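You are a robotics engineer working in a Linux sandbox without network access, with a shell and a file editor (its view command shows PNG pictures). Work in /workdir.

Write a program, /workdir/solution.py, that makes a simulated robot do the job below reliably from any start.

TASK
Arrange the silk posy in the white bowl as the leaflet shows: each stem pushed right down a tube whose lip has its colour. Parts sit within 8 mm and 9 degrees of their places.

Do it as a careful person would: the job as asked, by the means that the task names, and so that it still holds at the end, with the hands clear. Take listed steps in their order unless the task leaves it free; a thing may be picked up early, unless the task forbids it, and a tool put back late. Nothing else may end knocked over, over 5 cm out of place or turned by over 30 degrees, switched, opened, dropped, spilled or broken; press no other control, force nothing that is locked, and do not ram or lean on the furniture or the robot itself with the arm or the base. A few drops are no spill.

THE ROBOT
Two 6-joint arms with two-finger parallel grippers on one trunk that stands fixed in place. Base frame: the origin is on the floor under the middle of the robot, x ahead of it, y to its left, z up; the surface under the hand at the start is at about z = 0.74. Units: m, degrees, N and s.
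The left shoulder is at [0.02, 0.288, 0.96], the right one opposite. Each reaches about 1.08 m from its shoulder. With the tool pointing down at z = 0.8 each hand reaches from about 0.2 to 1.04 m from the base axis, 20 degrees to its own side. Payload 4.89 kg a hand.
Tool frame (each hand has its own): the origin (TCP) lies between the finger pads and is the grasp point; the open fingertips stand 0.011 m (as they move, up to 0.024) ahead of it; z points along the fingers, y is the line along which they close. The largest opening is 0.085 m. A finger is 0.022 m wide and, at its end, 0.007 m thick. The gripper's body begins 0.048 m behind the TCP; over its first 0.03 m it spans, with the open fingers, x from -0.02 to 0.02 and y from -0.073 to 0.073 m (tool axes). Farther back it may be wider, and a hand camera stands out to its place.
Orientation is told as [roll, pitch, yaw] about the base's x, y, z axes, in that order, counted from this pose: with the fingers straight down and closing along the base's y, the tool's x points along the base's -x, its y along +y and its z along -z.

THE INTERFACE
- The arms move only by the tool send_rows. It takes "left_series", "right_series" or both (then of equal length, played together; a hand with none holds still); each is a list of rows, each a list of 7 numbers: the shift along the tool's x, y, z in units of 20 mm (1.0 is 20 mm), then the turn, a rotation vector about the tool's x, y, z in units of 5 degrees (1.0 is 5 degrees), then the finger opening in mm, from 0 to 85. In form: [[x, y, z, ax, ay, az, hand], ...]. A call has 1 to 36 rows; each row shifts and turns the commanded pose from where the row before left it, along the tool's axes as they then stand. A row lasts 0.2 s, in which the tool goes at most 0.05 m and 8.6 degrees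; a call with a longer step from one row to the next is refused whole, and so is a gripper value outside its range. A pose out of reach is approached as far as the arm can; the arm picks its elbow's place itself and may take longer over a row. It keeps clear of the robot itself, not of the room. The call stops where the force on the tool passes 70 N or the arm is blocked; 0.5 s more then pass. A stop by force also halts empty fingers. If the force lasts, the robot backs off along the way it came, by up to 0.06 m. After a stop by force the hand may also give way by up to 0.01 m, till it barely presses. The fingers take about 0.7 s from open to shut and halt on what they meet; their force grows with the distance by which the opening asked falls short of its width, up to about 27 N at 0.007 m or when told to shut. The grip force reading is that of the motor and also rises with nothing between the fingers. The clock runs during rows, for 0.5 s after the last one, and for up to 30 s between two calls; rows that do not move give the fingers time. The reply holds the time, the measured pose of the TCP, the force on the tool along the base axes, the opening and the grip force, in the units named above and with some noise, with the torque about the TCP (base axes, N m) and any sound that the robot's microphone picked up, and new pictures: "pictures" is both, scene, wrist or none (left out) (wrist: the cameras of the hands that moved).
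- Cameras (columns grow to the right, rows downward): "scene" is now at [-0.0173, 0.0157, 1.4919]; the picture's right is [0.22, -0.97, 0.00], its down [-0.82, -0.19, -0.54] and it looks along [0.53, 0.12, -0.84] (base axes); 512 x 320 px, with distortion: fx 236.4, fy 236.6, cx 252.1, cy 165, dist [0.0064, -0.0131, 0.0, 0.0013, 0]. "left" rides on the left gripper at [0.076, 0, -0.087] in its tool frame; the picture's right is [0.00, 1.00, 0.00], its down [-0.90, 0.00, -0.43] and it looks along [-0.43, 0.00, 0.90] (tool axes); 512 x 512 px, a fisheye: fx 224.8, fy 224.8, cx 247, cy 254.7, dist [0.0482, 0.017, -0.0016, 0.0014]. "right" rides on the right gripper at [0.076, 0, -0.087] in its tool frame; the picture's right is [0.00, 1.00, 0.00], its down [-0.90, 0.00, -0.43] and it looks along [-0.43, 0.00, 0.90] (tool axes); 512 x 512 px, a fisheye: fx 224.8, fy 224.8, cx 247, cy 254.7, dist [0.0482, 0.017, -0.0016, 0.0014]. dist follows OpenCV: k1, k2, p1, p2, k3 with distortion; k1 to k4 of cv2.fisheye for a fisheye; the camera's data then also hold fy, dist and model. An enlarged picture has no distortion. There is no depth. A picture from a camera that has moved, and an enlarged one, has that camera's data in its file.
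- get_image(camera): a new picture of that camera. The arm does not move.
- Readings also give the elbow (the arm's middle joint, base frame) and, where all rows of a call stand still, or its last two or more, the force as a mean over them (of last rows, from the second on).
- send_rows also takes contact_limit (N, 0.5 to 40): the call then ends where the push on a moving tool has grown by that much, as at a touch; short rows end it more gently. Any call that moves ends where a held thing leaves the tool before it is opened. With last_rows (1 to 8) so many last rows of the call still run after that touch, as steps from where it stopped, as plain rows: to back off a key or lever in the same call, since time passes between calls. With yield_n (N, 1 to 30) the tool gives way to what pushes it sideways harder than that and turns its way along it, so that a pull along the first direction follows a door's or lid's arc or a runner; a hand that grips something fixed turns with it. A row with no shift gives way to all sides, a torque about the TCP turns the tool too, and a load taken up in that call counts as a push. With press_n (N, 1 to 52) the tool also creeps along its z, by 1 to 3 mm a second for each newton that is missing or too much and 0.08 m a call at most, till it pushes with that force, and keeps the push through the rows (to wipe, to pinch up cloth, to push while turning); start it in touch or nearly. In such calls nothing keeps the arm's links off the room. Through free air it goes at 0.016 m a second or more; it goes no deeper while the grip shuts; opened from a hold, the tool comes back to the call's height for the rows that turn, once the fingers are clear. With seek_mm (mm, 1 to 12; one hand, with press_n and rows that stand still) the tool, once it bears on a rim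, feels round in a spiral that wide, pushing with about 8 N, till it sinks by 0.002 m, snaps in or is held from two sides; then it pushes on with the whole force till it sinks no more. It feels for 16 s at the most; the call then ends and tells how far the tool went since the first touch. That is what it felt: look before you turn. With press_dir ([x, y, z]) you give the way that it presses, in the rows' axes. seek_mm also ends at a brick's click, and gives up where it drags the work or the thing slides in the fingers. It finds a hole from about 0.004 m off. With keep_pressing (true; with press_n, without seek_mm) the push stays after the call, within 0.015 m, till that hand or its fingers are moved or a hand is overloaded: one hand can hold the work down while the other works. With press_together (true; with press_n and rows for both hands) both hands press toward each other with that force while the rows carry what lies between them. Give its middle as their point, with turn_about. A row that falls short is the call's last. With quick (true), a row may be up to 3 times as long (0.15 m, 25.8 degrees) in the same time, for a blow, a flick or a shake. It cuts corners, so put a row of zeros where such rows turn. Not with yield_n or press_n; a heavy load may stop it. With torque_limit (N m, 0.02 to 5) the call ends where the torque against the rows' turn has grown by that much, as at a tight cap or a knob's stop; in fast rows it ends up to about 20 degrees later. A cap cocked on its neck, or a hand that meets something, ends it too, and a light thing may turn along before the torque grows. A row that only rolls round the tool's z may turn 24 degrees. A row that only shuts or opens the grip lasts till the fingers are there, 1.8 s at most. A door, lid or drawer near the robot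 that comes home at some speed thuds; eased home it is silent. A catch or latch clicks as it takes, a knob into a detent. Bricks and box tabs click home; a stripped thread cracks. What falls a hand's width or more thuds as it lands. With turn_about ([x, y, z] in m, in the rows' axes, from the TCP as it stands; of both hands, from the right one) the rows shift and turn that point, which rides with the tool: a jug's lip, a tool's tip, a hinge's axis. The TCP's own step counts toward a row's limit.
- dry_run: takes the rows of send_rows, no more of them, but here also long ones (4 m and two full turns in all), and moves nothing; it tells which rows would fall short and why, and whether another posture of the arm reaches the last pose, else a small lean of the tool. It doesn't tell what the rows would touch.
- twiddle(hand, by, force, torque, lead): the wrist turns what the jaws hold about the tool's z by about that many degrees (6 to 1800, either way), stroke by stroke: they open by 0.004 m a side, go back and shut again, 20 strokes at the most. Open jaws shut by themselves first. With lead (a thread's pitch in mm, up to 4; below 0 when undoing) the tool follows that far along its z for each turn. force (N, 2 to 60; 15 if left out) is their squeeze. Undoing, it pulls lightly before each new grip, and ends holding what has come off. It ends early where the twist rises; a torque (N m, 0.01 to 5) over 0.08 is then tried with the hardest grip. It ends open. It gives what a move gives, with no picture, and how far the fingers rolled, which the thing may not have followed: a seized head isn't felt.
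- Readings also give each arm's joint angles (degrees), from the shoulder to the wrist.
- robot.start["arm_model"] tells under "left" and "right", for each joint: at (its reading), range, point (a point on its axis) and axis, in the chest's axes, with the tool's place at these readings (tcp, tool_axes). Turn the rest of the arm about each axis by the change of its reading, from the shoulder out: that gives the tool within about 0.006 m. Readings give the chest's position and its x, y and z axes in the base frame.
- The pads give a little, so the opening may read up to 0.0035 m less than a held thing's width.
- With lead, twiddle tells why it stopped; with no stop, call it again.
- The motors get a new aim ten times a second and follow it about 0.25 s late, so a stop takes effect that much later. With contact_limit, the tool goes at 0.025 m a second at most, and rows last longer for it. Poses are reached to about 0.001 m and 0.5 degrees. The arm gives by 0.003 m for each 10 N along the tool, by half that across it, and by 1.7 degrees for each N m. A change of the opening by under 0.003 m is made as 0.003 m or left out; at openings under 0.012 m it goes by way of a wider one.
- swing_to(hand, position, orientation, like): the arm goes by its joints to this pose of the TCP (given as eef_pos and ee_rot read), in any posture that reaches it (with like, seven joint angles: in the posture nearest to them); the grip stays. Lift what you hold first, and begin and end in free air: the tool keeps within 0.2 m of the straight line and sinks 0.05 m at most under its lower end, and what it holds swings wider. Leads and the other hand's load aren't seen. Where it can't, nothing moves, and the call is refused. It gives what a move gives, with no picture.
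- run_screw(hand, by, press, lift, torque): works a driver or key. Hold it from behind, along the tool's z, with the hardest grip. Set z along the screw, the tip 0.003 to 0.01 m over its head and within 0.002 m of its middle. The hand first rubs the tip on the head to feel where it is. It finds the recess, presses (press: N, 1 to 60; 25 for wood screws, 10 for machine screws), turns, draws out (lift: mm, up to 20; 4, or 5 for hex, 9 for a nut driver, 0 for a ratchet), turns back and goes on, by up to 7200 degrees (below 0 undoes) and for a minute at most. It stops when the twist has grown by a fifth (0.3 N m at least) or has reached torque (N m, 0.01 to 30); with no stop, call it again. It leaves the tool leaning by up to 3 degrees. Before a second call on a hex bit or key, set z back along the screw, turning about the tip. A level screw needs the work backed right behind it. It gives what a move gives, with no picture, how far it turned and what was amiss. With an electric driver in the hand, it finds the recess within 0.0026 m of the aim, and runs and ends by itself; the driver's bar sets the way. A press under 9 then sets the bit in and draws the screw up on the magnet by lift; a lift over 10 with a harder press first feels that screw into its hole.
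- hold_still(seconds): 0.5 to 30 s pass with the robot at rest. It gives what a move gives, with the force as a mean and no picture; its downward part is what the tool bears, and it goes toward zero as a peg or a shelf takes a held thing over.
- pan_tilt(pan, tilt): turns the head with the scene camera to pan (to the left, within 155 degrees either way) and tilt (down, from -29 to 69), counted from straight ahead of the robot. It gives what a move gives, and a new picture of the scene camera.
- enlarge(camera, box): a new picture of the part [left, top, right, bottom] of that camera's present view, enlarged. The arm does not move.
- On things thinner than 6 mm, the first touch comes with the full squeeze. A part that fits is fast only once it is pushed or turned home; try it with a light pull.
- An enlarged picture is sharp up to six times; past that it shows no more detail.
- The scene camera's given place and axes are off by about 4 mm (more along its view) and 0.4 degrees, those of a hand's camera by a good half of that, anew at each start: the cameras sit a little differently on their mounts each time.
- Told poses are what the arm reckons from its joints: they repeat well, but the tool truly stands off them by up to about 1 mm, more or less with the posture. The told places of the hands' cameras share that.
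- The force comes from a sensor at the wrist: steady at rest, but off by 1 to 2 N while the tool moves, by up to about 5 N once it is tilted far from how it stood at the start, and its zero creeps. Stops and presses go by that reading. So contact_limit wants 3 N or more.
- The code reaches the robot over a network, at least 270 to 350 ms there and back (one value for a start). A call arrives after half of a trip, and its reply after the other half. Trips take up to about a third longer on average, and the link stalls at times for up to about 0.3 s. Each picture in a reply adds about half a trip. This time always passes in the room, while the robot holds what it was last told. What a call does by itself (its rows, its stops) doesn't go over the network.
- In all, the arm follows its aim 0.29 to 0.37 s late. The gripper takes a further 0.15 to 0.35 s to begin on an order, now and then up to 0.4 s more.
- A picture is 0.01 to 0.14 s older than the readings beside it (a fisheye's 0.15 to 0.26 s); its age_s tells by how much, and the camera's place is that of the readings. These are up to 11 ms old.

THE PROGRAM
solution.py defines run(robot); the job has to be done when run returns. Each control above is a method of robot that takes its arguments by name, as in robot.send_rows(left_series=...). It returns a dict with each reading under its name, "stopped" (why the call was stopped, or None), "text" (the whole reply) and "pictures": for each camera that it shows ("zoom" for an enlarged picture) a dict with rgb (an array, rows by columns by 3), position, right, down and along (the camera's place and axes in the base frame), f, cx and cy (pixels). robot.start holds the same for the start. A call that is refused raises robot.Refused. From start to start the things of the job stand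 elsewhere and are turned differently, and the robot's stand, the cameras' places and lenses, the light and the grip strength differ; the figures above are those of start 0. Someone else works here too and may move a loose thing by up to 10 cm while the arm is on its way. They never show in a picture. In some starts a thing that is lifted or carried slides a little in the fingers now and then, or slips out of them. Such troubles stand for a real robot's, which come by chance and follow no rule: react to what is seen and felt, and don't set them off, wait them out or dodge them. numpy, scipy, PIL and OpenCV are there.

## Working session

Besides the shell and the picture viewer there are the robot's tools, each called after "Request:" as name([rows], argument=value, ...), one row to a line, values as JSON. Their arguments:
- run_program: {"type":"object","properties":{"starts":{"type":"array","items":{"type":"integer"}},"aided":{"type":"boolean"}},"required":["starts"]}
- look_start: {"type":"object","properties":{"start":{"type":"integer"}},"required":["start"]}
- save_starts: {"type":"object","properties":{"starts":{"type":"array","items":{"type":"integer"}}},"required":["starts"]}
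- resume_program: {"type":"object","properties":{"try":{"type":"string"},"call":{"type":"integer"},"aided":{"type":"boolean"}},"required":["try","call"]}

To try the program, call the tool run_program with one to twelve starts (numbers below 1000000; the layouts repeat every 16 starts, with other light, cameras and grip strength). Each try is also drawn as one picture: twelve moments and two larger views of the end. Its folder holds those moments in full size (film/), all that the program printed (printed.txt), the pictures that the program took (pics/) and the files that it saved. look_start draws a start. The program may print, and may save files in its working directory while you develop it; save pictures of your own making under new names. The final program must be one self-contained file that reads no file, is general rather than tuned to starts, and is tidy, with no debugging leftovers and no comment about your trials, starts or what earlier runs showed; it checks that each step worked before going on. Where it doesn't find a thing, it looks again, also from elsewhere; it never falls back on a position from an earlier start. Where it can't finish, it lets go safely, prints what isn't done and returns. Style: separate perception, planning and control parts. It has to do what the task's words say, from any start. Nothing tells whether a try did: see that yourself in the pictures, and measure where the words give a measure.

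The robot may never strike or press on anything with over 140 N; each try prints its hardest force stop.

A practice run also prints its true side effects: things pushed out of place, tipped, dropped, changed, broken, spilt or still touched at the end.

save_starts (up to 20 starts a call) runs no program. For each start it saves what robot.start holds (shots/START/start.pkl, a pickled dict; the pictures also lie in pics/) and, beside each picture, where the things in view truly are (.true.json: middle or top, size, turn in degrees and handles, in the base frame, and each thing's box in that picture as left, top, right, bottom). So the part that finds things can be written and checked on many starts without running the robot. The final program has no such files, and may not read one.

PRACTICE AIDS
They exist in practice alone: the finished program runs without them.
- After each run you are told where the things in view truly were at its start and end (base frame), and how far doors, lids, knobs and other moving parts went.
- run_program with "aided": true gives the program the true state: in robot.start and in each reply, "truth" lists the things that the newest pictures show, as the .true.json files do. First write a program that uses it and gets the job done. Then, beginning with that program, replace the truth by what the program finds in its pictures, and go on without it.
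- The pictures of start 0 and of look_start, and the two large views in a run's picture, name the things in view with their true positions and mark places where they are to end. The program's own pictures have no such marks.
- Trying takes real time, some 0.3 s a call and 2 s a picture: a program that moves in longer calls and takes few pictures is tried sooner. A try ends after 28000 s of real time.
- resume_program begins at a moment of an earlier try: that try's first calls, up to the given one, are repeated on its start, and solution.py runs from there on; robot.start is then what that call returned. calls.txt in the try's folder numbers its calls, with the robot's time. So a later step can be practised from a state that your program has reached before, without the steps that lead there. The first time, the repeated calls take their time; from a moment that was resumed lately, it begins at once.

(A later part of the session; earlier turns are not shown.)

```bash
cd /workdir && sed -n 1,520p src/d_control.py
```

```text
# =============================================================================
# Control
# =============================================================================

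PATIENCE = 8  # after so many setbacks in a row, a kind of stem is given up


class Trouble(Exception):
    """A step has not gone as planned."""


class Arm:
    """One arm with its hand and its camera."""

    def __init__(self, robot, side):
        self.robot, self.side, self.camera = robot, side, Camera()
        self.kinematics = Kinematics(robot.start["arm_model"][side], np.array(robot.start["chest position"]))
        self.lens = {key: robot.start["pictures"][side][key] for key in ("f", "cx", "cy")}
        self.rest = pose(frame(-UP, -X), [0.42, 0.62 if side == "left" else -0.5, 1.08])
        self.mate = None    # the other arm
        self.asked = WIDE   # the opening that the fingers are told
        self.held = None    # the stem in the hand, in the tool's axes
        self.read(robot.start)

    def read(self, reply):
        turned = Rotation.from_euler("xyz", reply[self.side + "_ee_rot"], degrees=True).as_matrix()
        self.pose = pose(turned @ frame(-UP, -X), np.array(reply[self.side + "_eef_pos"]))
        self.opening, self.force = reply[self.side + "_finger_gap"], np.array(reply[self.side + "_contact_force"])

    @property
    def gap(self):
        return round(self.asked or self.opening, 3)

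    @property
    def load(self):
        """The held stem in the base frame."""
        return self.held.moved(self.pose)

    def distance_to(self, goal):
        return length(goal[:3, 3] - self.pose[:3, 3])

    def send(self, rows, **options):
        """Plays the rows, and tells whether they were stopped."""
        rows = [[*map(float, row), 1000.0 * self.asked] for row in rows]
        for start in range(0, len(rows), 36):
            try:
                reply = self.robot.send_rows(**{self.side + "_series": rows[start:start + 36]}, **options)
            except self.robot.Refused as refusal:
                raise Trouble(f"a move of the {self.side} hand was refused: {refusal}") from refusal
            self.read(reply)
            if reply["stopped"]:
                return True
        return False

    def follow(self, poses, **options):
        steps = np.linalg.inv(poses[:-1]) @ poses[1:]
        rows = np.hstack([steps[:, :3, 3] / 0.02, Rotation.from_matrix(steps[:, :3, :3]).as_rotvec(degrees=True) / 5])
        stopped = self.send([*rows, np.zeros(6)], **options)
        if self.held and stopped:
            self.send(np.zeros((2, 6)))
        if self.held and self.opening < 0.002:
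            name, self.held = self.held.kind.name, None
            raise Trouble(f"the {name} has slipped out of the {self.side} hand")
        return stopped

    def move(self, goal, stride=0.04):
        """Goes straight to the goal through free air."""
        for _ in range(2):
            if self.follow(self.kinematics.between(self.pose, goal, stride)):
                break
            if self.distance_to(goal) < 0.004:
                return
        self.kinematics.failures.append(goal)
        raise Trouble(f"the {self.side} hand has not reached its goal")

    def touches(self, goal, stride=0.004, force=5):
        """Goes straight towards the goal, and tells whether something has stopped it."""
        return self.follow(self.kinematics.between(self.pose, goal, stride), contact_limit=force)

    def feel_round(self, direction):
        """Presses that way and feels round, till what the hand holds sinks into a hole."""
        along = [*map(float, direction @ self.pose[:3, :3])]
        self.send(np.zeros((3, 6)), press_n=5, press_dir=along, seek_mm=4)

    def weigh(self):
        """The downward force on the hand at rest."""
        self.read(self.robot.hold_still(seconds=0.5))
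        return -self.force[2]

    def set_fingers(self, gap):
        self.asked = min(gap, WIDE)
        self.send(np.zeros((3, 6)))

    def let_go(self, gap):
        self.held = None
        self.set_fingers(gap)

    def picture(self, points):
        """An enlarged picture of the part of the camera's view that holds the points."""
        rays = unit(within(self.pose, points) - CAMERA_PLACE) @ CAMERA_AXES
        pixels = unit(rays[:, :2]) * np.arccos(rays[:, 2:]) * self.lens["f"] + [self.lens["cx"], self.lens["cy"]]
        half = np.clip(np.ptp(pixels, axis=0).max() / 2 + 8, 60, 130)
        middle = np.clip((pixels.min(0) + pixels.max(0)) / 2, half + 1, 511 - half)
        box = [int(edge) for edge in (*(middle - half), *(middle + half))]
        return self.robot.enlarge(camera=self.side, box=box)["pictures"]["zoom"]


def around(points, margin):
    """The points together with a margin to all sides."""
    return (np.atleast_2d(points)[:, None] + margin * np.vstack([np.eye(3), -np.eye(3)])).reshape(-1, 3)


class Florist:
    """Does the job, stem by stem."""

    def __init__(self, robot):
        self.arms = left, right = Arm(robot, "left"), Arm(robot, "right")
        left.mate, right.mate = right, left
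        self.scene, self.calibrated = Scene(), False
        self.standpoints = cycle([(0, 0, 0), (-0.03, 0.06, 20), (0.02, -0.06, -20)])

    # ----- getting about -----

    def obstacles(self, arm, but=None):
        stems = self.scene.posy() + [stem for stem in self.scene.loose if stem is not but]
        return Obstacles(self.scene, stems + ([arm.mate.load] if arm.mate.held else []), body_of(arm.mate, arm.mate.pose))

    def travel(self, arm, goal, gap=None):
        """Goes to the goal round all that is known. From a tight spot an empty hand first draws back."""
        obstacles = self.obstacles(arm)
        if not arm.held and obstacles.room_for_hand(arm.pose, gap or arm.gap) < 0.003:
            arm.touches(backed(arm.pose, APPROACH), 0.01)
        arm.asked = gap or arm.asked
        way = plan_way(arm, goal, obstacles)
        if way is None:
            raise Trouble(f"there is no free way for the {arm.side} hand")
        for corner in way:
            arm.move(corner)

    def park(self, arm):
        if arm.distance_to(arm.rest) > 0.01:
            self.travel(arm, arm.rest)

    # ----- looking -----

    def look(self, arm, points):
        view = View(arm.picture(points), arm.camera)
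        for each in self.arms:
            view.cover_with_hand(each.pose, each.opening)
        view.cover_with_heads(self.scene.posy())
        return view

    def look_from(self, arm, viewpoints, points):
        """Views of the points from those of the viewpoints that the arm gets to."""
        views = []
        for viewpoint in viewpoints:
            with suppress(Trouble):
                self.travel(arm, viewpoint, WIDE)
                views.append(self.look(arm, points))
        return views

    def look_closely(self, arm, stem):
        self.park(arm.mate)
        return self.look_from(arm, plan_looks(arm, stem, self.obstacles(arm, but=stem)), around(stem.ends, 0.035))

    def survey(self):
        """Views of the whole table from above, each time from somewhat different places."""
        views, (ahead, aside, yaw) = [], next(self.standpoints)
        for arm, rows in zip(self.arms, ((0.62, 0.44, 0.26), (-0.28, -0.1, 0.08))):
            self.park(arm.mate)
            pictures = []
            for x, y in [(0.42, y) for y in rows] + [(0.62, y) for y in rows[::-1]]:
                below, forward = np.array([x + ahead, y + aside, TABLE]), heading(yaw)
                self.travel(arm, pose(frame(-UP, -forward), below + forward * CAMERA_PLACE[0] + 0.32 * UP), WIDE)
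                pictures.append(arm.picture(below + np.outer([-0.19, 0.22], forward)))
            if not arm.camera.cast.any():
                arm.camera.cast = colour_cast(pictures)
            views += [View(picture, arm.camera) for picture in pictures]
        return views

    def calibrate(self):
        """Learns how the cameras sit on the hands, from the lips of the empty bowl."""
        views, middle = [], self.scene.bowl.centre + 0.07 * UP
        for arm, side in zip(self.arms[::-1], (-1, 1)):
            self.park(arm.mate)
            for yaw, pitch, distance in ((0, 0, 0.26), (-100 * side, 0, 0.19), (70 * side, 0, 0.19), (0, -20, 0.19)):
                axes = turn(UP, yaw) @ turn(Y, pitch) @ frame(-UP, -X)
                goal = pose(axes, middle - axes @ (distance * unit([-0.2, 0, 1]) + CAMERA_PLACE))
                if arm.kinematics.slack(goal) > 0 and self.obstacles(arm).room_for_arm(arm, goal, WIDE) > 0.015:
                    views += self.look_from(arm, [goal], around(middle, 0.085))
        bowl = calibrate(views, [arm.camera for arm in self.arms], self.scene.bowl)
        if bowl is None:
            raise Trouble("the lips in the bowl do not show")
        self.scene.bowl, self.calibrated = bowl, True

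    def take_stock(self):
        """Finds everything on the table anew."""
        scene, views = self.scene, self.survey()
        rough = search_bowl(views)
        if scene.bowl:
            rough.yaw += 90 * round((scene.bowl.yaw - rough.yaw) / 90)
        scene.bowl, scene.leaflet = rough, find_leaflet(views)
        if not self.calibrated:
            self.calibrate()
        for view in views:
            view.remount()
            view.cover_with_heads(scene.posy())
        scene.bowl = refine_bowl(views, scene.bowl) or scene.bowl
        scene.table, scene.leaflet, scene.blocks = find_table(views), find_leaflet(views), find_blocks(views)
        scene.clutter = find_clutter(views, scene)
        found = find_stems(views, scene, ndimage.binary_dilation(scene.table, iterations=12))
        scene.loose = [stem for kind in KINDS
                       for stem in [s for s in found if s.kind is kind][:len(scene.free_tubes(kind))]]

    def inspect(self, arm, stem):
        """Measures a loose stem and its neighbours from close by."""
        views = self.look_closely(arm, stem)
        for each in self.scene.loose:
            if each is stem or sum(view.shows(each.at(np.array([0, each.kind.head]))).all() for view in views) >= 2:
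                seen = measure_stem(views, each, self.scene) if len(views) >= 2 else None
                if seen:
                    each.tip, each.axis = seen.tip, seen.axis
                elif each is stem:
                    raise Trouble(f"the {stem.kind.name} is no longer where it was")

    def measure_hold(self, holder):
        """Measures with both cameras how the stem sits in the holder's hand."""
        stem = holder.load
        views = [self.look(arm, around(stem.at(np.array([0, stem.kind.head])), 0.02)) for arm in self.arms]
        seen = measure_held(views, stem)
        if seen is None:
            raise Trouble(f"the {stem.kind.name} does not show in the {holder.side} hand")
        holder.held = seen.moved(np.linalg.inv(holder.pose))

    def review(self, arm, tubes, views):
        """Takes those tubes off the filled ones whose stems show neither in the views nor on a closer look."""
        for tube in sorted(tubes):
            stem = self.scene.bowl.seated(tube)
            if not is_seated(views, stem) and not is_seated(self.look_closely(arm, stem), stem):
                self.scene.filled.remove(tube)
        if not self.scene.filled >= tubes:
            raise Trouble("a stem does not stand in its tube")

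    def review_posy(self):
        arm = min(self.arms, key=lambda arm: length(self.scene.bowl.centre - arm.kinematics.base))
        self.park(arm.mate)
        views = self.look_from(arm, plan_round(arm, self.scene), around(self.scene.bowl.centre + 0.14 * UP, 0.13))
        self.scene.bowl = refine_bowl(views, self.scene.bowl) or self.scene.bowl
        self.review(arm, set(self.scene.filled), views)

    # ----- handling a stem -----

    def choose_grip(self):
        """The next grip, planned on a close look at its stem."""
        scene, inspected = self.scene, []
        while grip := plan_job(self.arms, scene):
            if grip.stem in inspected:
                return grip
            with self.attempt(grip):
                self.inspect(grip.arm, grip.stem)
            inspected.append(grip.stem)
            closer = plan_grip(grip.arm, grip.stem, scene, [stem for stem in scene.loose if stem is not grip.stem])
            if closer and closer.cost < min(grip.cost + 2, AWKWARD):
                return closer
        raise Trouble(f"no {scene.next_kind().name} is to be had")

    @contextmanager
    def attempt(self, grip):
        """Keeps a grip in mind if it leads to trouble, so that another one is preferred next time."""
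        try:
            yield
        except Trouble:
            grip.arm.kinematics.failures.append(grip.pose)
            raise

    def reach(self, grip):
        """Brings the hand near to a grip, from where it comes straight on."""
        self.travel(grip.arm, backed(grip.pose, APPROACH), grip.gap)
        grip.arm.move(backed(grip.pose, 0.045))

    def grip(self, grip):
        """Comes on and closes the hand on a stem. False, with the hand drawn back, if it has not got it."""
        arm = grip.arm
        if not arm.touches(grip.pose) or arm.distance_to(grip.pose) < 0.003:
            held = grip.stem.moved(np.linalg.inv(arm.pose))
            arm.set_fingers(0)
            if (0.45 if is_by_head(held) else 0.8) * width_held(held) < arm.opening < width_held(held) + 0.004:
                arm.held = held
                return True
            arm.set_fingers(max(grip.gap, arm.opening + 0.006))
        arm.move(backed(grip.pose, APPROACH), 0.015)
        return False

    def pick(self, grip):
        """Takes a loose stem up. One that sticks, and would take its block along, is put back."""
        arm, name = grip.arm, grip.stem.kind.name
        self.reach(grip)
        tare = arm.weigh()
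        if not self.grip(grip):
            raise Trouble(f"the {arm.side} hand has not got the {name}")
        if arm.touches(shifted(grip.pose, grip.away * 0.03), force=12) or arm.weigh() > tare + 2.5:
            arm.touches(grip.pose, force=12)
            arm.let_go(grip.gap)
            arm.move(backed(arm.pose, APPROACH), 0.015)
            raise Trouble(f"the {name} does not come free")
        self.scene.loose.remove(grip.stem)
        arm.move(shifted(grip.pose, grip.away * LIFT), 0.025)

    def drag(self, grip):
        """Pinches a head lengthwise and drags it clear along the table."""
        arm, stem = grip.arm, grip.stem
        self.reach(grip)
        if arrived := not arm.touches(grip.pose) or arm.distance_to(grip.pose) < 0.003:
            arm.set_fingers(stem.kind.span - 0.014)
            arm.touches(shifted(grip.pose, grip.away * DRAG + 0.004 * UP), force=12)
            stem.tip = stem.tip + grip.away * DRAG / 2
            arm.set_fingers(grip.gap)
        arm.move(backed(arm.pose, APPROACH), 0.015)
        if not arrived:
            raise Trouble(f"the {arm.side} hand has not got to the {stem.kind.name}")

    def show(self, holder):
        """Brings the hands together and measures the hold."""
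        self.park(holder.mate)
        meeting = plan_meeting(holder, self.scene)
        if meeting is None:
            raise Trouble("there is no room for the hands to meet")
        self.travel(holder, meeting[0])
        self.travel(holder.mate, meeting[1], WIDE)
        self.measure_hold(holder)

    def hand_over(self, giver):
        """Has the other hand take the stem by its head, and returns the arm that holds it then."""
        grip = plan_take(giver, self.scene)
        if grip is None:
            return giver
        self.reach(grip)
        if not self.grip(grip):
            return giver
        giver.let_go(0.022)
        giver.move(backed(giver.pose, 0.09), 0.02)
        giver.set_fingers(WIDE)
        self.measure_hold(grip.arm)
        return grip.arm

    def insert(self, arm):
        """Pushes the held stem right down a tube and lets go. False if it is still in the hand."""
        scene = self.scene
        self.park(arm.mate)
        plan = plan_insertion(arm, arm.held, scene)
        if plan is None:
            raise Trouble(f"the {arm.side} hand cannot bring the {arm.held.kind.name} to a tube")
        tube, roll = plan

        def at_depth(depth):
            seated = scene.bowl.seated(tube)
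            return shifted(tool_poses(arm.held, seated, np.array([roll]))[0], seated.axis * (TUBE_DEPTH - depth))

        above = shifted(at_depth(-HOVER), 0.04 * UP)
        self.travel(arm, above)
        view = self.look(arm, around(scene.bowl.centre + 0.07 * UP, 0.07))
        view.cover_with_heads([arm.load])
        bowl = refine_bowl([view], scene.bowl)
        if bowl is None:
            raise Trouble("the bowl is no longer where it was")
        scene.bowl = bowl
        if arm.touches(at_depth(-HOVER), 0.005) or not self.push_home(arm, at_depth, tube):
            arm.move(at_depth(-HOVER), 0.004)
            arm.move(above, 0.015)
            return False
        arm.let_go(arm.opening + RELEASE)
        scene.filled.add(tube)
        arm.move(backed(arm.pose, APPROACH), 0.01)
        self.review(arm, {tube}, [self.look(arm, around(scene.bowl.seated(tube).ends, 0.03))])
        return True

    def push_home(self, arm, at_depth, tube):
        """Pushes the stem into the tube below it, and tells whether it has met the tube's bottom."""
        seated = self.scene.bowl.seated(tube)

        def short_by():
            return (arm.load.tip - seated.tip) @ seated.axis

        arm.move(at_depth(-0.005), 0.003)
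        touched = (arm.touches(at_depth(TUBE_DEPTH - 0.006), 0.002, 7)
                   or arm.touches(at_depth(TUBE_DEPTH + 0.007), 0.001, 5))
        if touched and 0.004 < short_by() < TUBE_DEPTH + 0.004:
            arm.feel_round(-seated.axis)
        return touched and -0.0035 < short_by() < 0.004

    def put_down(self, arm):
        """Lays the held stem on a free place of the table."""
        self.park(arm.mate)
        goal = plan_put_down(arm, self.scene)
        if goal is None:
            raise Trouble(f"there is no free place for the {arm.held.kind.name}")
        self.travel(arm, shifted(goal, UP * APPROACH))
        arm.touches(goal, force=4)
        self.scene.loose.append(arm.load)
        arm.let_go(arm.opening + RELEASE)
        arm.move(backed(arm.pose, APPROACH), 0.015)

    def place_next(self):
        """Puts one more stem into the bowl, or else lays one down where it is easier to take."""
        grip = self.choose_grip()
        arm, kind = grip.arm, grip.stem.kind
        with self.attempt(grip):
            self.park(arm.mate)
            if grip.drags:
                return self.drag(grip)
            self.pick(grip)
            for _ in range(4):
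                if kind is not self.scene.next_kind() or not is_of_use(arm.held):
                    return self.put_down(arm)
                self.show(arm)
                if kind is not LEAF and not is_ready(arm.held):
                    arm = self.hand_over(arm)
                if is_ready(arm.held) and self.insert(arm):
                    return None
            raise Trouble(f"the {kind.name} does not go into its tube")

    # ----- the whole job -----

    def free_hands(self):
        for arm in self.arms:
            if arm.held:
                self.put_down(arm)

    def arrange(self):
        """Fills the tubes, as far as it can, and checks the posy. True if that check has come to its end."""
        scene, in_doubt, setbacks, most = self.scene, True, 0, 0
        while True:
            try:
                if in_doubt:
                    self.free_hands()
                    self.take_stock()
                    in_doubt = False
                if scene.next_kind() is None:
                    self.review_posy()
                    return True
                self.place_next()
            except Trouble as trouble:
                print(f"Looking again: {trouble}.")
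                in_doubt = True
            setbacks = 0 if len(scene.filled) > most else setbacks + (1 if in_doubt else 0.5)
            most = max(most, len(scene.filled))
            if setbacks >= PATIENCE:
                if scene.next_kind() is None or not self.calibrated:
                    return False
                scene.given_up.add(scene.next_kind())
                setbacks = 0

    def withdraw(self):
        """Lets go of what is still held and takes the hands away from the table."""
        for step in (self.free_hands, lambda: self.park(self.arms[0]), lambda: self.park(self.arms[1])):
            try:
                step()
            except Trouble as trouble:
                print(f"While withdrawing: {trouble}.")


def run(robot):
    florist = Florist(robot)
    checked = florist.arrange()
    florist.withdraw()
    missing = [f"{len(tubes)} x {kind.name}" for kind in KINDS if (tubes := florist.scene.free_tubes(kind))]
    missing += [] if checked else ["the last check of the posy"]
    print(f"Not done: {', '.join(missing)}." if missing else "The posy is arranged.")
```

```bash
cd /workdir && cat src/c_planning.py | sed -n 1,300p
```

```text
# =============================================================================
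# Planning
# =============================================================================

CAMERA_PLACE = np.array([0.076, 0, -0.087])  # in the tool's axes
CAMERA_AXES = frame([-0.43, 0, 0.9], Y)
CAMERA_SIGHT = unit([-0.12, 0, 1])           # where it sees well past the fingers
APPROACH = 0.07                              # from so far back the hand comes straight on
LIFT = 0.16                                  # so far it carries a stem straight off
DRAG = 0.035                                 # so far it drags a stem that it cannot get round
WIDE = 0.085                                 # the largest opening
RELEASE = 0.014                              # by so much the fingers open to let go
HOVER = 0.014                                # of the tip over the lip, before it goes in
AWKWARD = 6.5                                # the cost of a grip that is better avoided
ROLLS = np.arange(0, 360, 10)


class Kinematics:
    """The joint angles and the links of one arm, for poses of its tool."""

    def __init__(self, model, chest):
        moving = [0, 1, 3, 4, 5, 6]
        points, axes, self.readings, self.limits = (np.array(model[k])[moving] for k in ("point", "axis", "at", "range"))
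        tool = pose(np.array(model["tool_axes"]).T, model["tcp"] + chest)
        points, fingers, side = points + chest, tool[:3, 2], axes[1]
        self.base = points[0]
        self.upper, self.fore = length(np.cross(np.diff(points[1:4], axis=0), side))
        self.hand = (tool[:3, 3] - points[4]) @ fingers
        wrist = tool[:3, 3] - self.hand * fingers
        self.link, self.offset = length(wrist - points[4]), (wrist - self.base) @ side
        self.signs = np.sign(dot(axes, np.array([UP, side, side, side, np.cross(fingers, side), fingers])))
        self.zero = self.solve(tool)[0]
        self.failures = []  # poses that have led to trouble

    def solve(self, poses):
        """The arm's angles, and the places of its elbow, the end of its forearm and its wrist joints."""
        x, y, z, place = np.moveaxis(poses[..., :3, :], -1, 0)
        wrist = place - self.hand * z - self.base
        bearing = np.arctan2(wrist[..., 1], wrist[..., 0]) - np.arcsin(np.clip(self.offset / length(wrist[..., :2]), -1, 1))
        out = heading(np.degrees(bearing))
        side = np.cross(UP, out)
        link = unit(np.cross(z, side))
        end = wrist - self.link * link - self.offset * side
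        bend = np.arccos(np.clip((dot(end, end) - self.upper ** 2 - self.fore ** 2) / (2 * self.upper * self.fore), -1, 1))
        lean = (np.arctan2(dot(end, out), end[..., 2])
                - np.arctan2(self.fore * np.sin(bend), self.upper + self.fore * np.cos(bend)))
        angles = [bearing, lean, bend, np.pi / 2 - np.arctan2(link[..., 2], dot(link, out)) - lean - bend,
                  np.arcsin(np.clip(dot(z, side), -1, 1)), np.arctan2(dot(y, link), -dot(x, link))]
        elbow = self.upper * (out * np.sin(lean)[..., None] + UP * np.cos(lean)[..., None])
        return np.degrees(np.stack(angles, -1)), self.base + np.stack([elbow, end, end + self.offset * side, wrist], -2)

    def joints(self, poses):
        joints = self.readings + self.signs * (self.solve(poses)[0] - self.zero)
        joints[..., 5] = (joints[..., 5] + 180) % 360 - 180
        return joints

    def slack(self, poses):
        """By about how many degrees the arm keeps off its limits and its singular postures."""
        angles, places = self.solve(poses)
        joints = self.joints(poses)
        return np.min([np.minimum(joints - self.limits[:, 0], self.limits[:, 1] - joints).min(-1) - 4,
                       angles[..., 1] + 46, angles[..., 2] - 14, 157 - angles[..., 2], 68 - np.abs(angles[..., 4]),
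                       400 * (length((places[..., 3, :] - self.base)[..., :2]) - 0.18)], 0)

    def strain(self, poses):
        """The cost of a pose for the arm. Poses like those that have led to trouble cost more."""
        slack = self.slack(poses)
        cost = np.where(slack > 0, ramp(slack, 15, 0) ** 2 + (tilt(poses) / 45) ** 2, np.inf)
        for failure in self.failures:
            apart = length(np.swapaxes(poses - failure, -1, -2))
            cost = cost + 1.5 * ramp(apart[..., 3], 0.04, 0) * ramp(apart[..., :3].max(-1), 0.8, 0)
        return cost

    def spheres(self, poses):
        """Spheres round the links, from the shoulder to the hand."""
        elbow, end, link, wrist = np.moveaxis(self.solve(poses)[1], -2, 0)
        centres = [self.base + (elbow - self.base) * share + link - end for share in np.linspace(0, 1, 6)]
        centres += [elbow + (end - elbow) * share for share in np.linspace(0, 1, 6)] + [link, wrist]
        centres += [backed(poses, distance)[..., :3, 3] for distance in (0.19, 0.15)]
        return np.stack(centres, -2), np.array([0.1] + [0.075] * 6 + [0.06] * 7 + [0.05] * 2)

    def between(self, start, goal, stride=0.04):
        """Poses on a straight way, with the last joint turning evenly inside its range."""
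        first, last = self.joints(np.array([start, goal]))[:, 5]
        count = int(length(goal[:3, 3] - start[:3, 3]) / stride) + 1
        while True:
            share = np.linspace(0, 1, count + 1)
            blend = start + (goal - start) * share[:, None, None]
            poses = pose(frame(blend[:, :3, 2], X + 0.3 * UP), blend[:, :3, 3])
            roll = self.signs[5] * (first + (last - first) * share - self.joints(poses)[:, 5])
            poses = poses @ pose(turn(UP, roll[:, None]), np.zeros(3))
            largest = np.degrees(Rotation.from_matrix((np.linalg.inv(poses[:-1]) @ poses[1:])[:, :3, :3]).magnitude().max())
            if largest < 8 or count > 90:
                return poses
            count = int(count * largest / 8) + 1


@cache
def hand_points(gap):
    """Points all over the outside of the hand, in the tool's axes."""
    points = []
    for low, high in hand_boxes(gap):
        counts = np.ceil((high - low) / (0.011 if high[2] > 0 else 0.027)).astype(int) + 1
        box = grid(*map(np.linspace, low, high, counts)).reshape(-1, 3)
        points.append(box[box_distance(box, low, high) > -1e-6])
    return np.vstack(points)


def clearance(centres, radii, gap, approach):
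    """The least distance from the hand, and the space it comes through, to spheres in the tool's axes."""
    return np.min([(box_distance(centres, low - approach * UP, high) - radii).min(-1, initial=1)
                   for low, high in hand_boxes(gap)], 0)


def body_of(arm, tool):
    """Spheres that fill an arm and its hand, with the tool at that pose."""
    points = carried(tool, hand_points(arm.gap))
    return [arm.kinematics.spheres(tool), (points, np.full(len(points), 0.004))]


def parked_mate(arm):
    return body_of(arm.mate, arm.mate.rest)


class Obstacles:
    """The fixed things of a scene, together with some stems and the body of the other arm."""

    def __init__(self, scene, stems=(), body=(), solid=True):
        self.scene, self.solid = scene, solid
        parts = [spheres_of(stems), *body]
        if solid and scene.bowl:
            parts.append((scene.bowl.lips(), np.full(len(TUBES), 0.007)))
        if solid and scene.clutter is not None:
            parts.append((scene.clutter + 0.04 * UP, np.full(len(scene.clutter), 0.03)))
        self.centres, self.radii = (np.concatenate(part) for part in zip(*parts))

    def solid_distance(self, points, table=True):
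        if not self.solid:
            return np.ones(points.shape[:-1])
        scene, height = self.scene, points[..., 2]
        distances = [np.maximum(points[..., 0] - 0.15, height - 0.88)] + [height - TABLE] * table
        for block in scene.blocks:
            top = np.array([BLOCK_HALF, BLOCK_HALF, BLOCK_TOP - TABLE])
            distances.append(box_distance(block.local(points), -top, top))
        if scene.leaflet:
            local = scene.leaflet.local(points)
            distances.append(np.max([local @ LEAFLET_FACE, np.abs(local[..., 1]) - LEAFLET_WIDTH / 2, height - LEAFLET_TOP], 0))
        if scene.bowl:
            radius = length((points - scene.bowl.centre)[..., :2])
            flare = np.interp(height, [TABLE, 0.755, 0.775, BOWL_RIM], [0.058, 0.072, 0.08, BOWL_RADIUS])
            distances.append(np.maximum(radius - flare, height - 0.808))
        return np.min(distances, 0)

    def near(self, points, reach):
        low, high = points.reshape(-1, 3).min(0), points.reshape(-1, 3).max(0)
        keep = box_distance(self.centres, low, high) < reach + self.radii
        return self.centres[keep], self.radii[keep]

    def room_for_spheres(self, centres, radii, table=True):
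        """The least distance from each set of spheres to the obstacles."""
        others, sizes = self.near(centres, 0.07 + radii.max())
        apart = (length(centres[..., None, :] - others) - sizes).min(-1, initial=1)
        return (np.minimum(self.solid_distance(centres, table), apart) - radii).min(-1)

    def room_for_hand(self, poses, gap, approach=0.0):
        """The least distance from the hand to the obstacles, also while it comes on from behind."""
        points = carried(poses, hand_points(gap))
        centres, radii = self.near(points, 0.03 + approach)
        return np.minimum(self.solid_distance(points).min(-1), clearance(within(poses, centres), radii, gap, approach))

    def room_for_arm(self, arm, poses, gap, approach=0.0):
        """The same for the whole arm, and for the hand beside its own shoulder."""
        centres, radii = arm.kinematics.spheres(poses)
        links = self.room_for_spheres(centres[..., 2:, :], radii[2:]) - 0.005
        shoulder = clearance(within(poses, centres[..., :4, :]), radii[:4], gap, approach)
        return np.min([self.room_for_hand(poses, gap, approach), links, shoulder], 0)


def crowding(room, least, enough):
    """The cost of a clearance: nothing where it is enough, 4 at the least that will do."""
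    return np.where(room >= least, 4 * ramp(room, enough, least) ** 2, np.inf)


def cheapest(costs, surcharge, batch=100):
    """The index and the cost of the best choice. Surcharges are dear to compute, so they are asked
    for only while they can still matter."""
    order, best = np.argsort(costs), (None, np.inf)
    for start in range(0, np.isfinite(costs).sum(), batch):
        part = order[start:start + batch]
        if costs[part[0]] >= best[1]:
            break
        totals = costs[part] + surcharge(part)
        if totals.min() < best[1]:
            best = part[totals.argmin()], totals.min()
    return best


# ----- ways and viewpoints ---------------------------------------------------

def plan_way(arm, goal, obstacles):
    """The corners of a free way to the goal, or None."""
    def room(poses):
        result = obstacles.room_for_arm(arm, poses, arm.gap)
        if arm.held:
            centres, radii = arm.held.spheres()
            result = np.minimum(result, obstacles.room_for_spheres(carried(poses, centres), radii))
        return result

    def along(corners):
        return np.vstack([arm.kinematics.between(a, b, 0.025) for a, b in zip([arm.pose] + corners, corners)])

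    def surcharge(part):
        poses = along(ways[part[0]])
        if arm.kinematics.slack(poses).min() < min(0, slack_at_ends - 1):
            return np.inf
        return crowding(room(poses).min(), min(0.008, room_at_ends - 0.003), room_at_ends - 0.002)

    ends = np.array([arm.pose, goal])
    room_at_ends, slack_at_ends = min(room(ends).min(), 0.03), arm.kinematics.slack(ends).min()
    straight, ways = along([goal]), [[goal]]
    for height, pull, shares in product((0.93, 0.99, 1.05, 1.11, 1.18), (0, 0.12), product((0, 0.3), (0.7, 1))):
        corners = straight[np.round(np.array(shares) * (len(straight) - 1)).astype(int)]
        inward = unit((arm.rest - corners)[:, :3, 3] * [1, 1, 0])
        corners = shifted(corners, UP * np.maximum(height - corners[:, 2:3, 3], 0) + pull * inward)
        ways.append([corner for corner in corners if length((ends - corner)[:, :3, 3]).min() > 0.005] + [goal])
    lengths = [length(np.diff(np.array([arm.pose] + way)[:, :3, 3], axis=0)).sum() + 0.1 * len(way) for way in ways]
    index, _ = cheapest(2 * np.array(lengths), surcharge, 1)
    return None if index is None else ways[index]


def plan_viewpoint(arm, target, sight, obstacles, after, distances=(0.23, 0.28, 0.34)):
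    """A pose from which the arm's camera looks at the target in that direction, or None."""
    axes = frame(sight, heading(ROLLS[::2])) @ frame(CAMERA_SIGHT, X).T
    poses = np.vstack([pose(axes, target - sight * distance - axes @ CAMERA_PLACE) for distance in distances])
    roll = np.abs(arm.kinematics.joints(poses)[:, 5] - arm.kinematics.joints(after)[5])
    costs = arm.kinematics.strain(poses) + roll / 150 + np.repeat(distances, len(axes)) * 15
    index, _ = cheapest(costs, lambda part: crowding(obstacles.room_for_arm(arm, poses[part], WIDE), 0.02, 0.04), 20)
    return None if index is None else poses[index]


def plan_looks(arm, stem, obstacles):
    """Up to three viewpoints that show a loose stem well, from different sides."""
    line = stem.at(np.linspace(0, stem.kind.length, 8))
    target, lean = line.mean(0), 0.75 if abs(stem.axis[2]) > 0.9 else 0.5
    sights = [-UP] + [unit(lean * heading(bearing) - UP) for bearing in range(0, 360, 45)]
    rays = line[:, None] - np.array(sights)[:, None, None] * np.arange(0.012, 0.2, 0.008)[:, None]
    seen = (obstacles.room_for_spheres(rays, np.zeros(1)) > 0).mean(1)
    across = unit(np.cross(sights, stem.axis))
    merit, looks = seen + 0.01 * np.cross(sights, stem.axis)[:, 2] ** 2, []
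    while len(looks) < 3 and merit.max() > 0.02:
        index = merit.argmax()
        look = plan_viewpoint(arm, target, sights[index], obstacles, looks[-1] if looks else arm.pose)
        merit[index] = 0
        if look is not None:
            looks.append(look)
            merit = np.minimum(merit, seen * (0.1 + angle_between(across, across[index]) / 60))
    return looks


def plan_round(arm, scene):
    """Viewpoints that together show all of the posy."""
    obstacles, looks = Obstacles(scene, scene.posy() + scene.loose, parked_mate(arm)), []
    for sight in [-UP] + [unit(0.5 * heading(bearing) - UP) for bearing in (0, 90, 180, 270)]:
        look = plan_viewpoint(arm, scene.bowl.centre + 0.14 * UP, sight, obstacles, looks[-1] if looks else arm.pose)
        looks += [] if look is None else [look]
    return looks


# ----- gripping a stem -------------------------------------------------------

@dataclass
class Grip:
    """How a hand is to take a stem."""
    arm: object
    stem: Stem
    pose: np.ndarray
    gap: float               # the opening with which it comes
    cost: float = 0.0
    away: np.ndarray = None  # the direction in which it leaves

    @property
    def drags(self):
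        """A head that is pinched lengthwise needs no room at its sides, but can only be dragged."""
        return abs(self.pose[:3, 1] @ self.stem.axis) > 0.5


def hold(kind, place, slant, depth):
    """A stem in the tool's axes: the fingers hold it at that place, at that depth and at that angle."""
    to_tip = X * np.sin(np.radians(slant)) + UP * np.cos(np.radians(slant))
    return Stem(kind, UP * depth + to_tip * place, -to_tip)


def head_hold(kind, slant):
    return hold(kind, kind.head, slant, 0.01)


def setting_hold(kind, depth=0.021):
    """The hold for putting a stem in. A flower is held by its head, which leaves room for its
```

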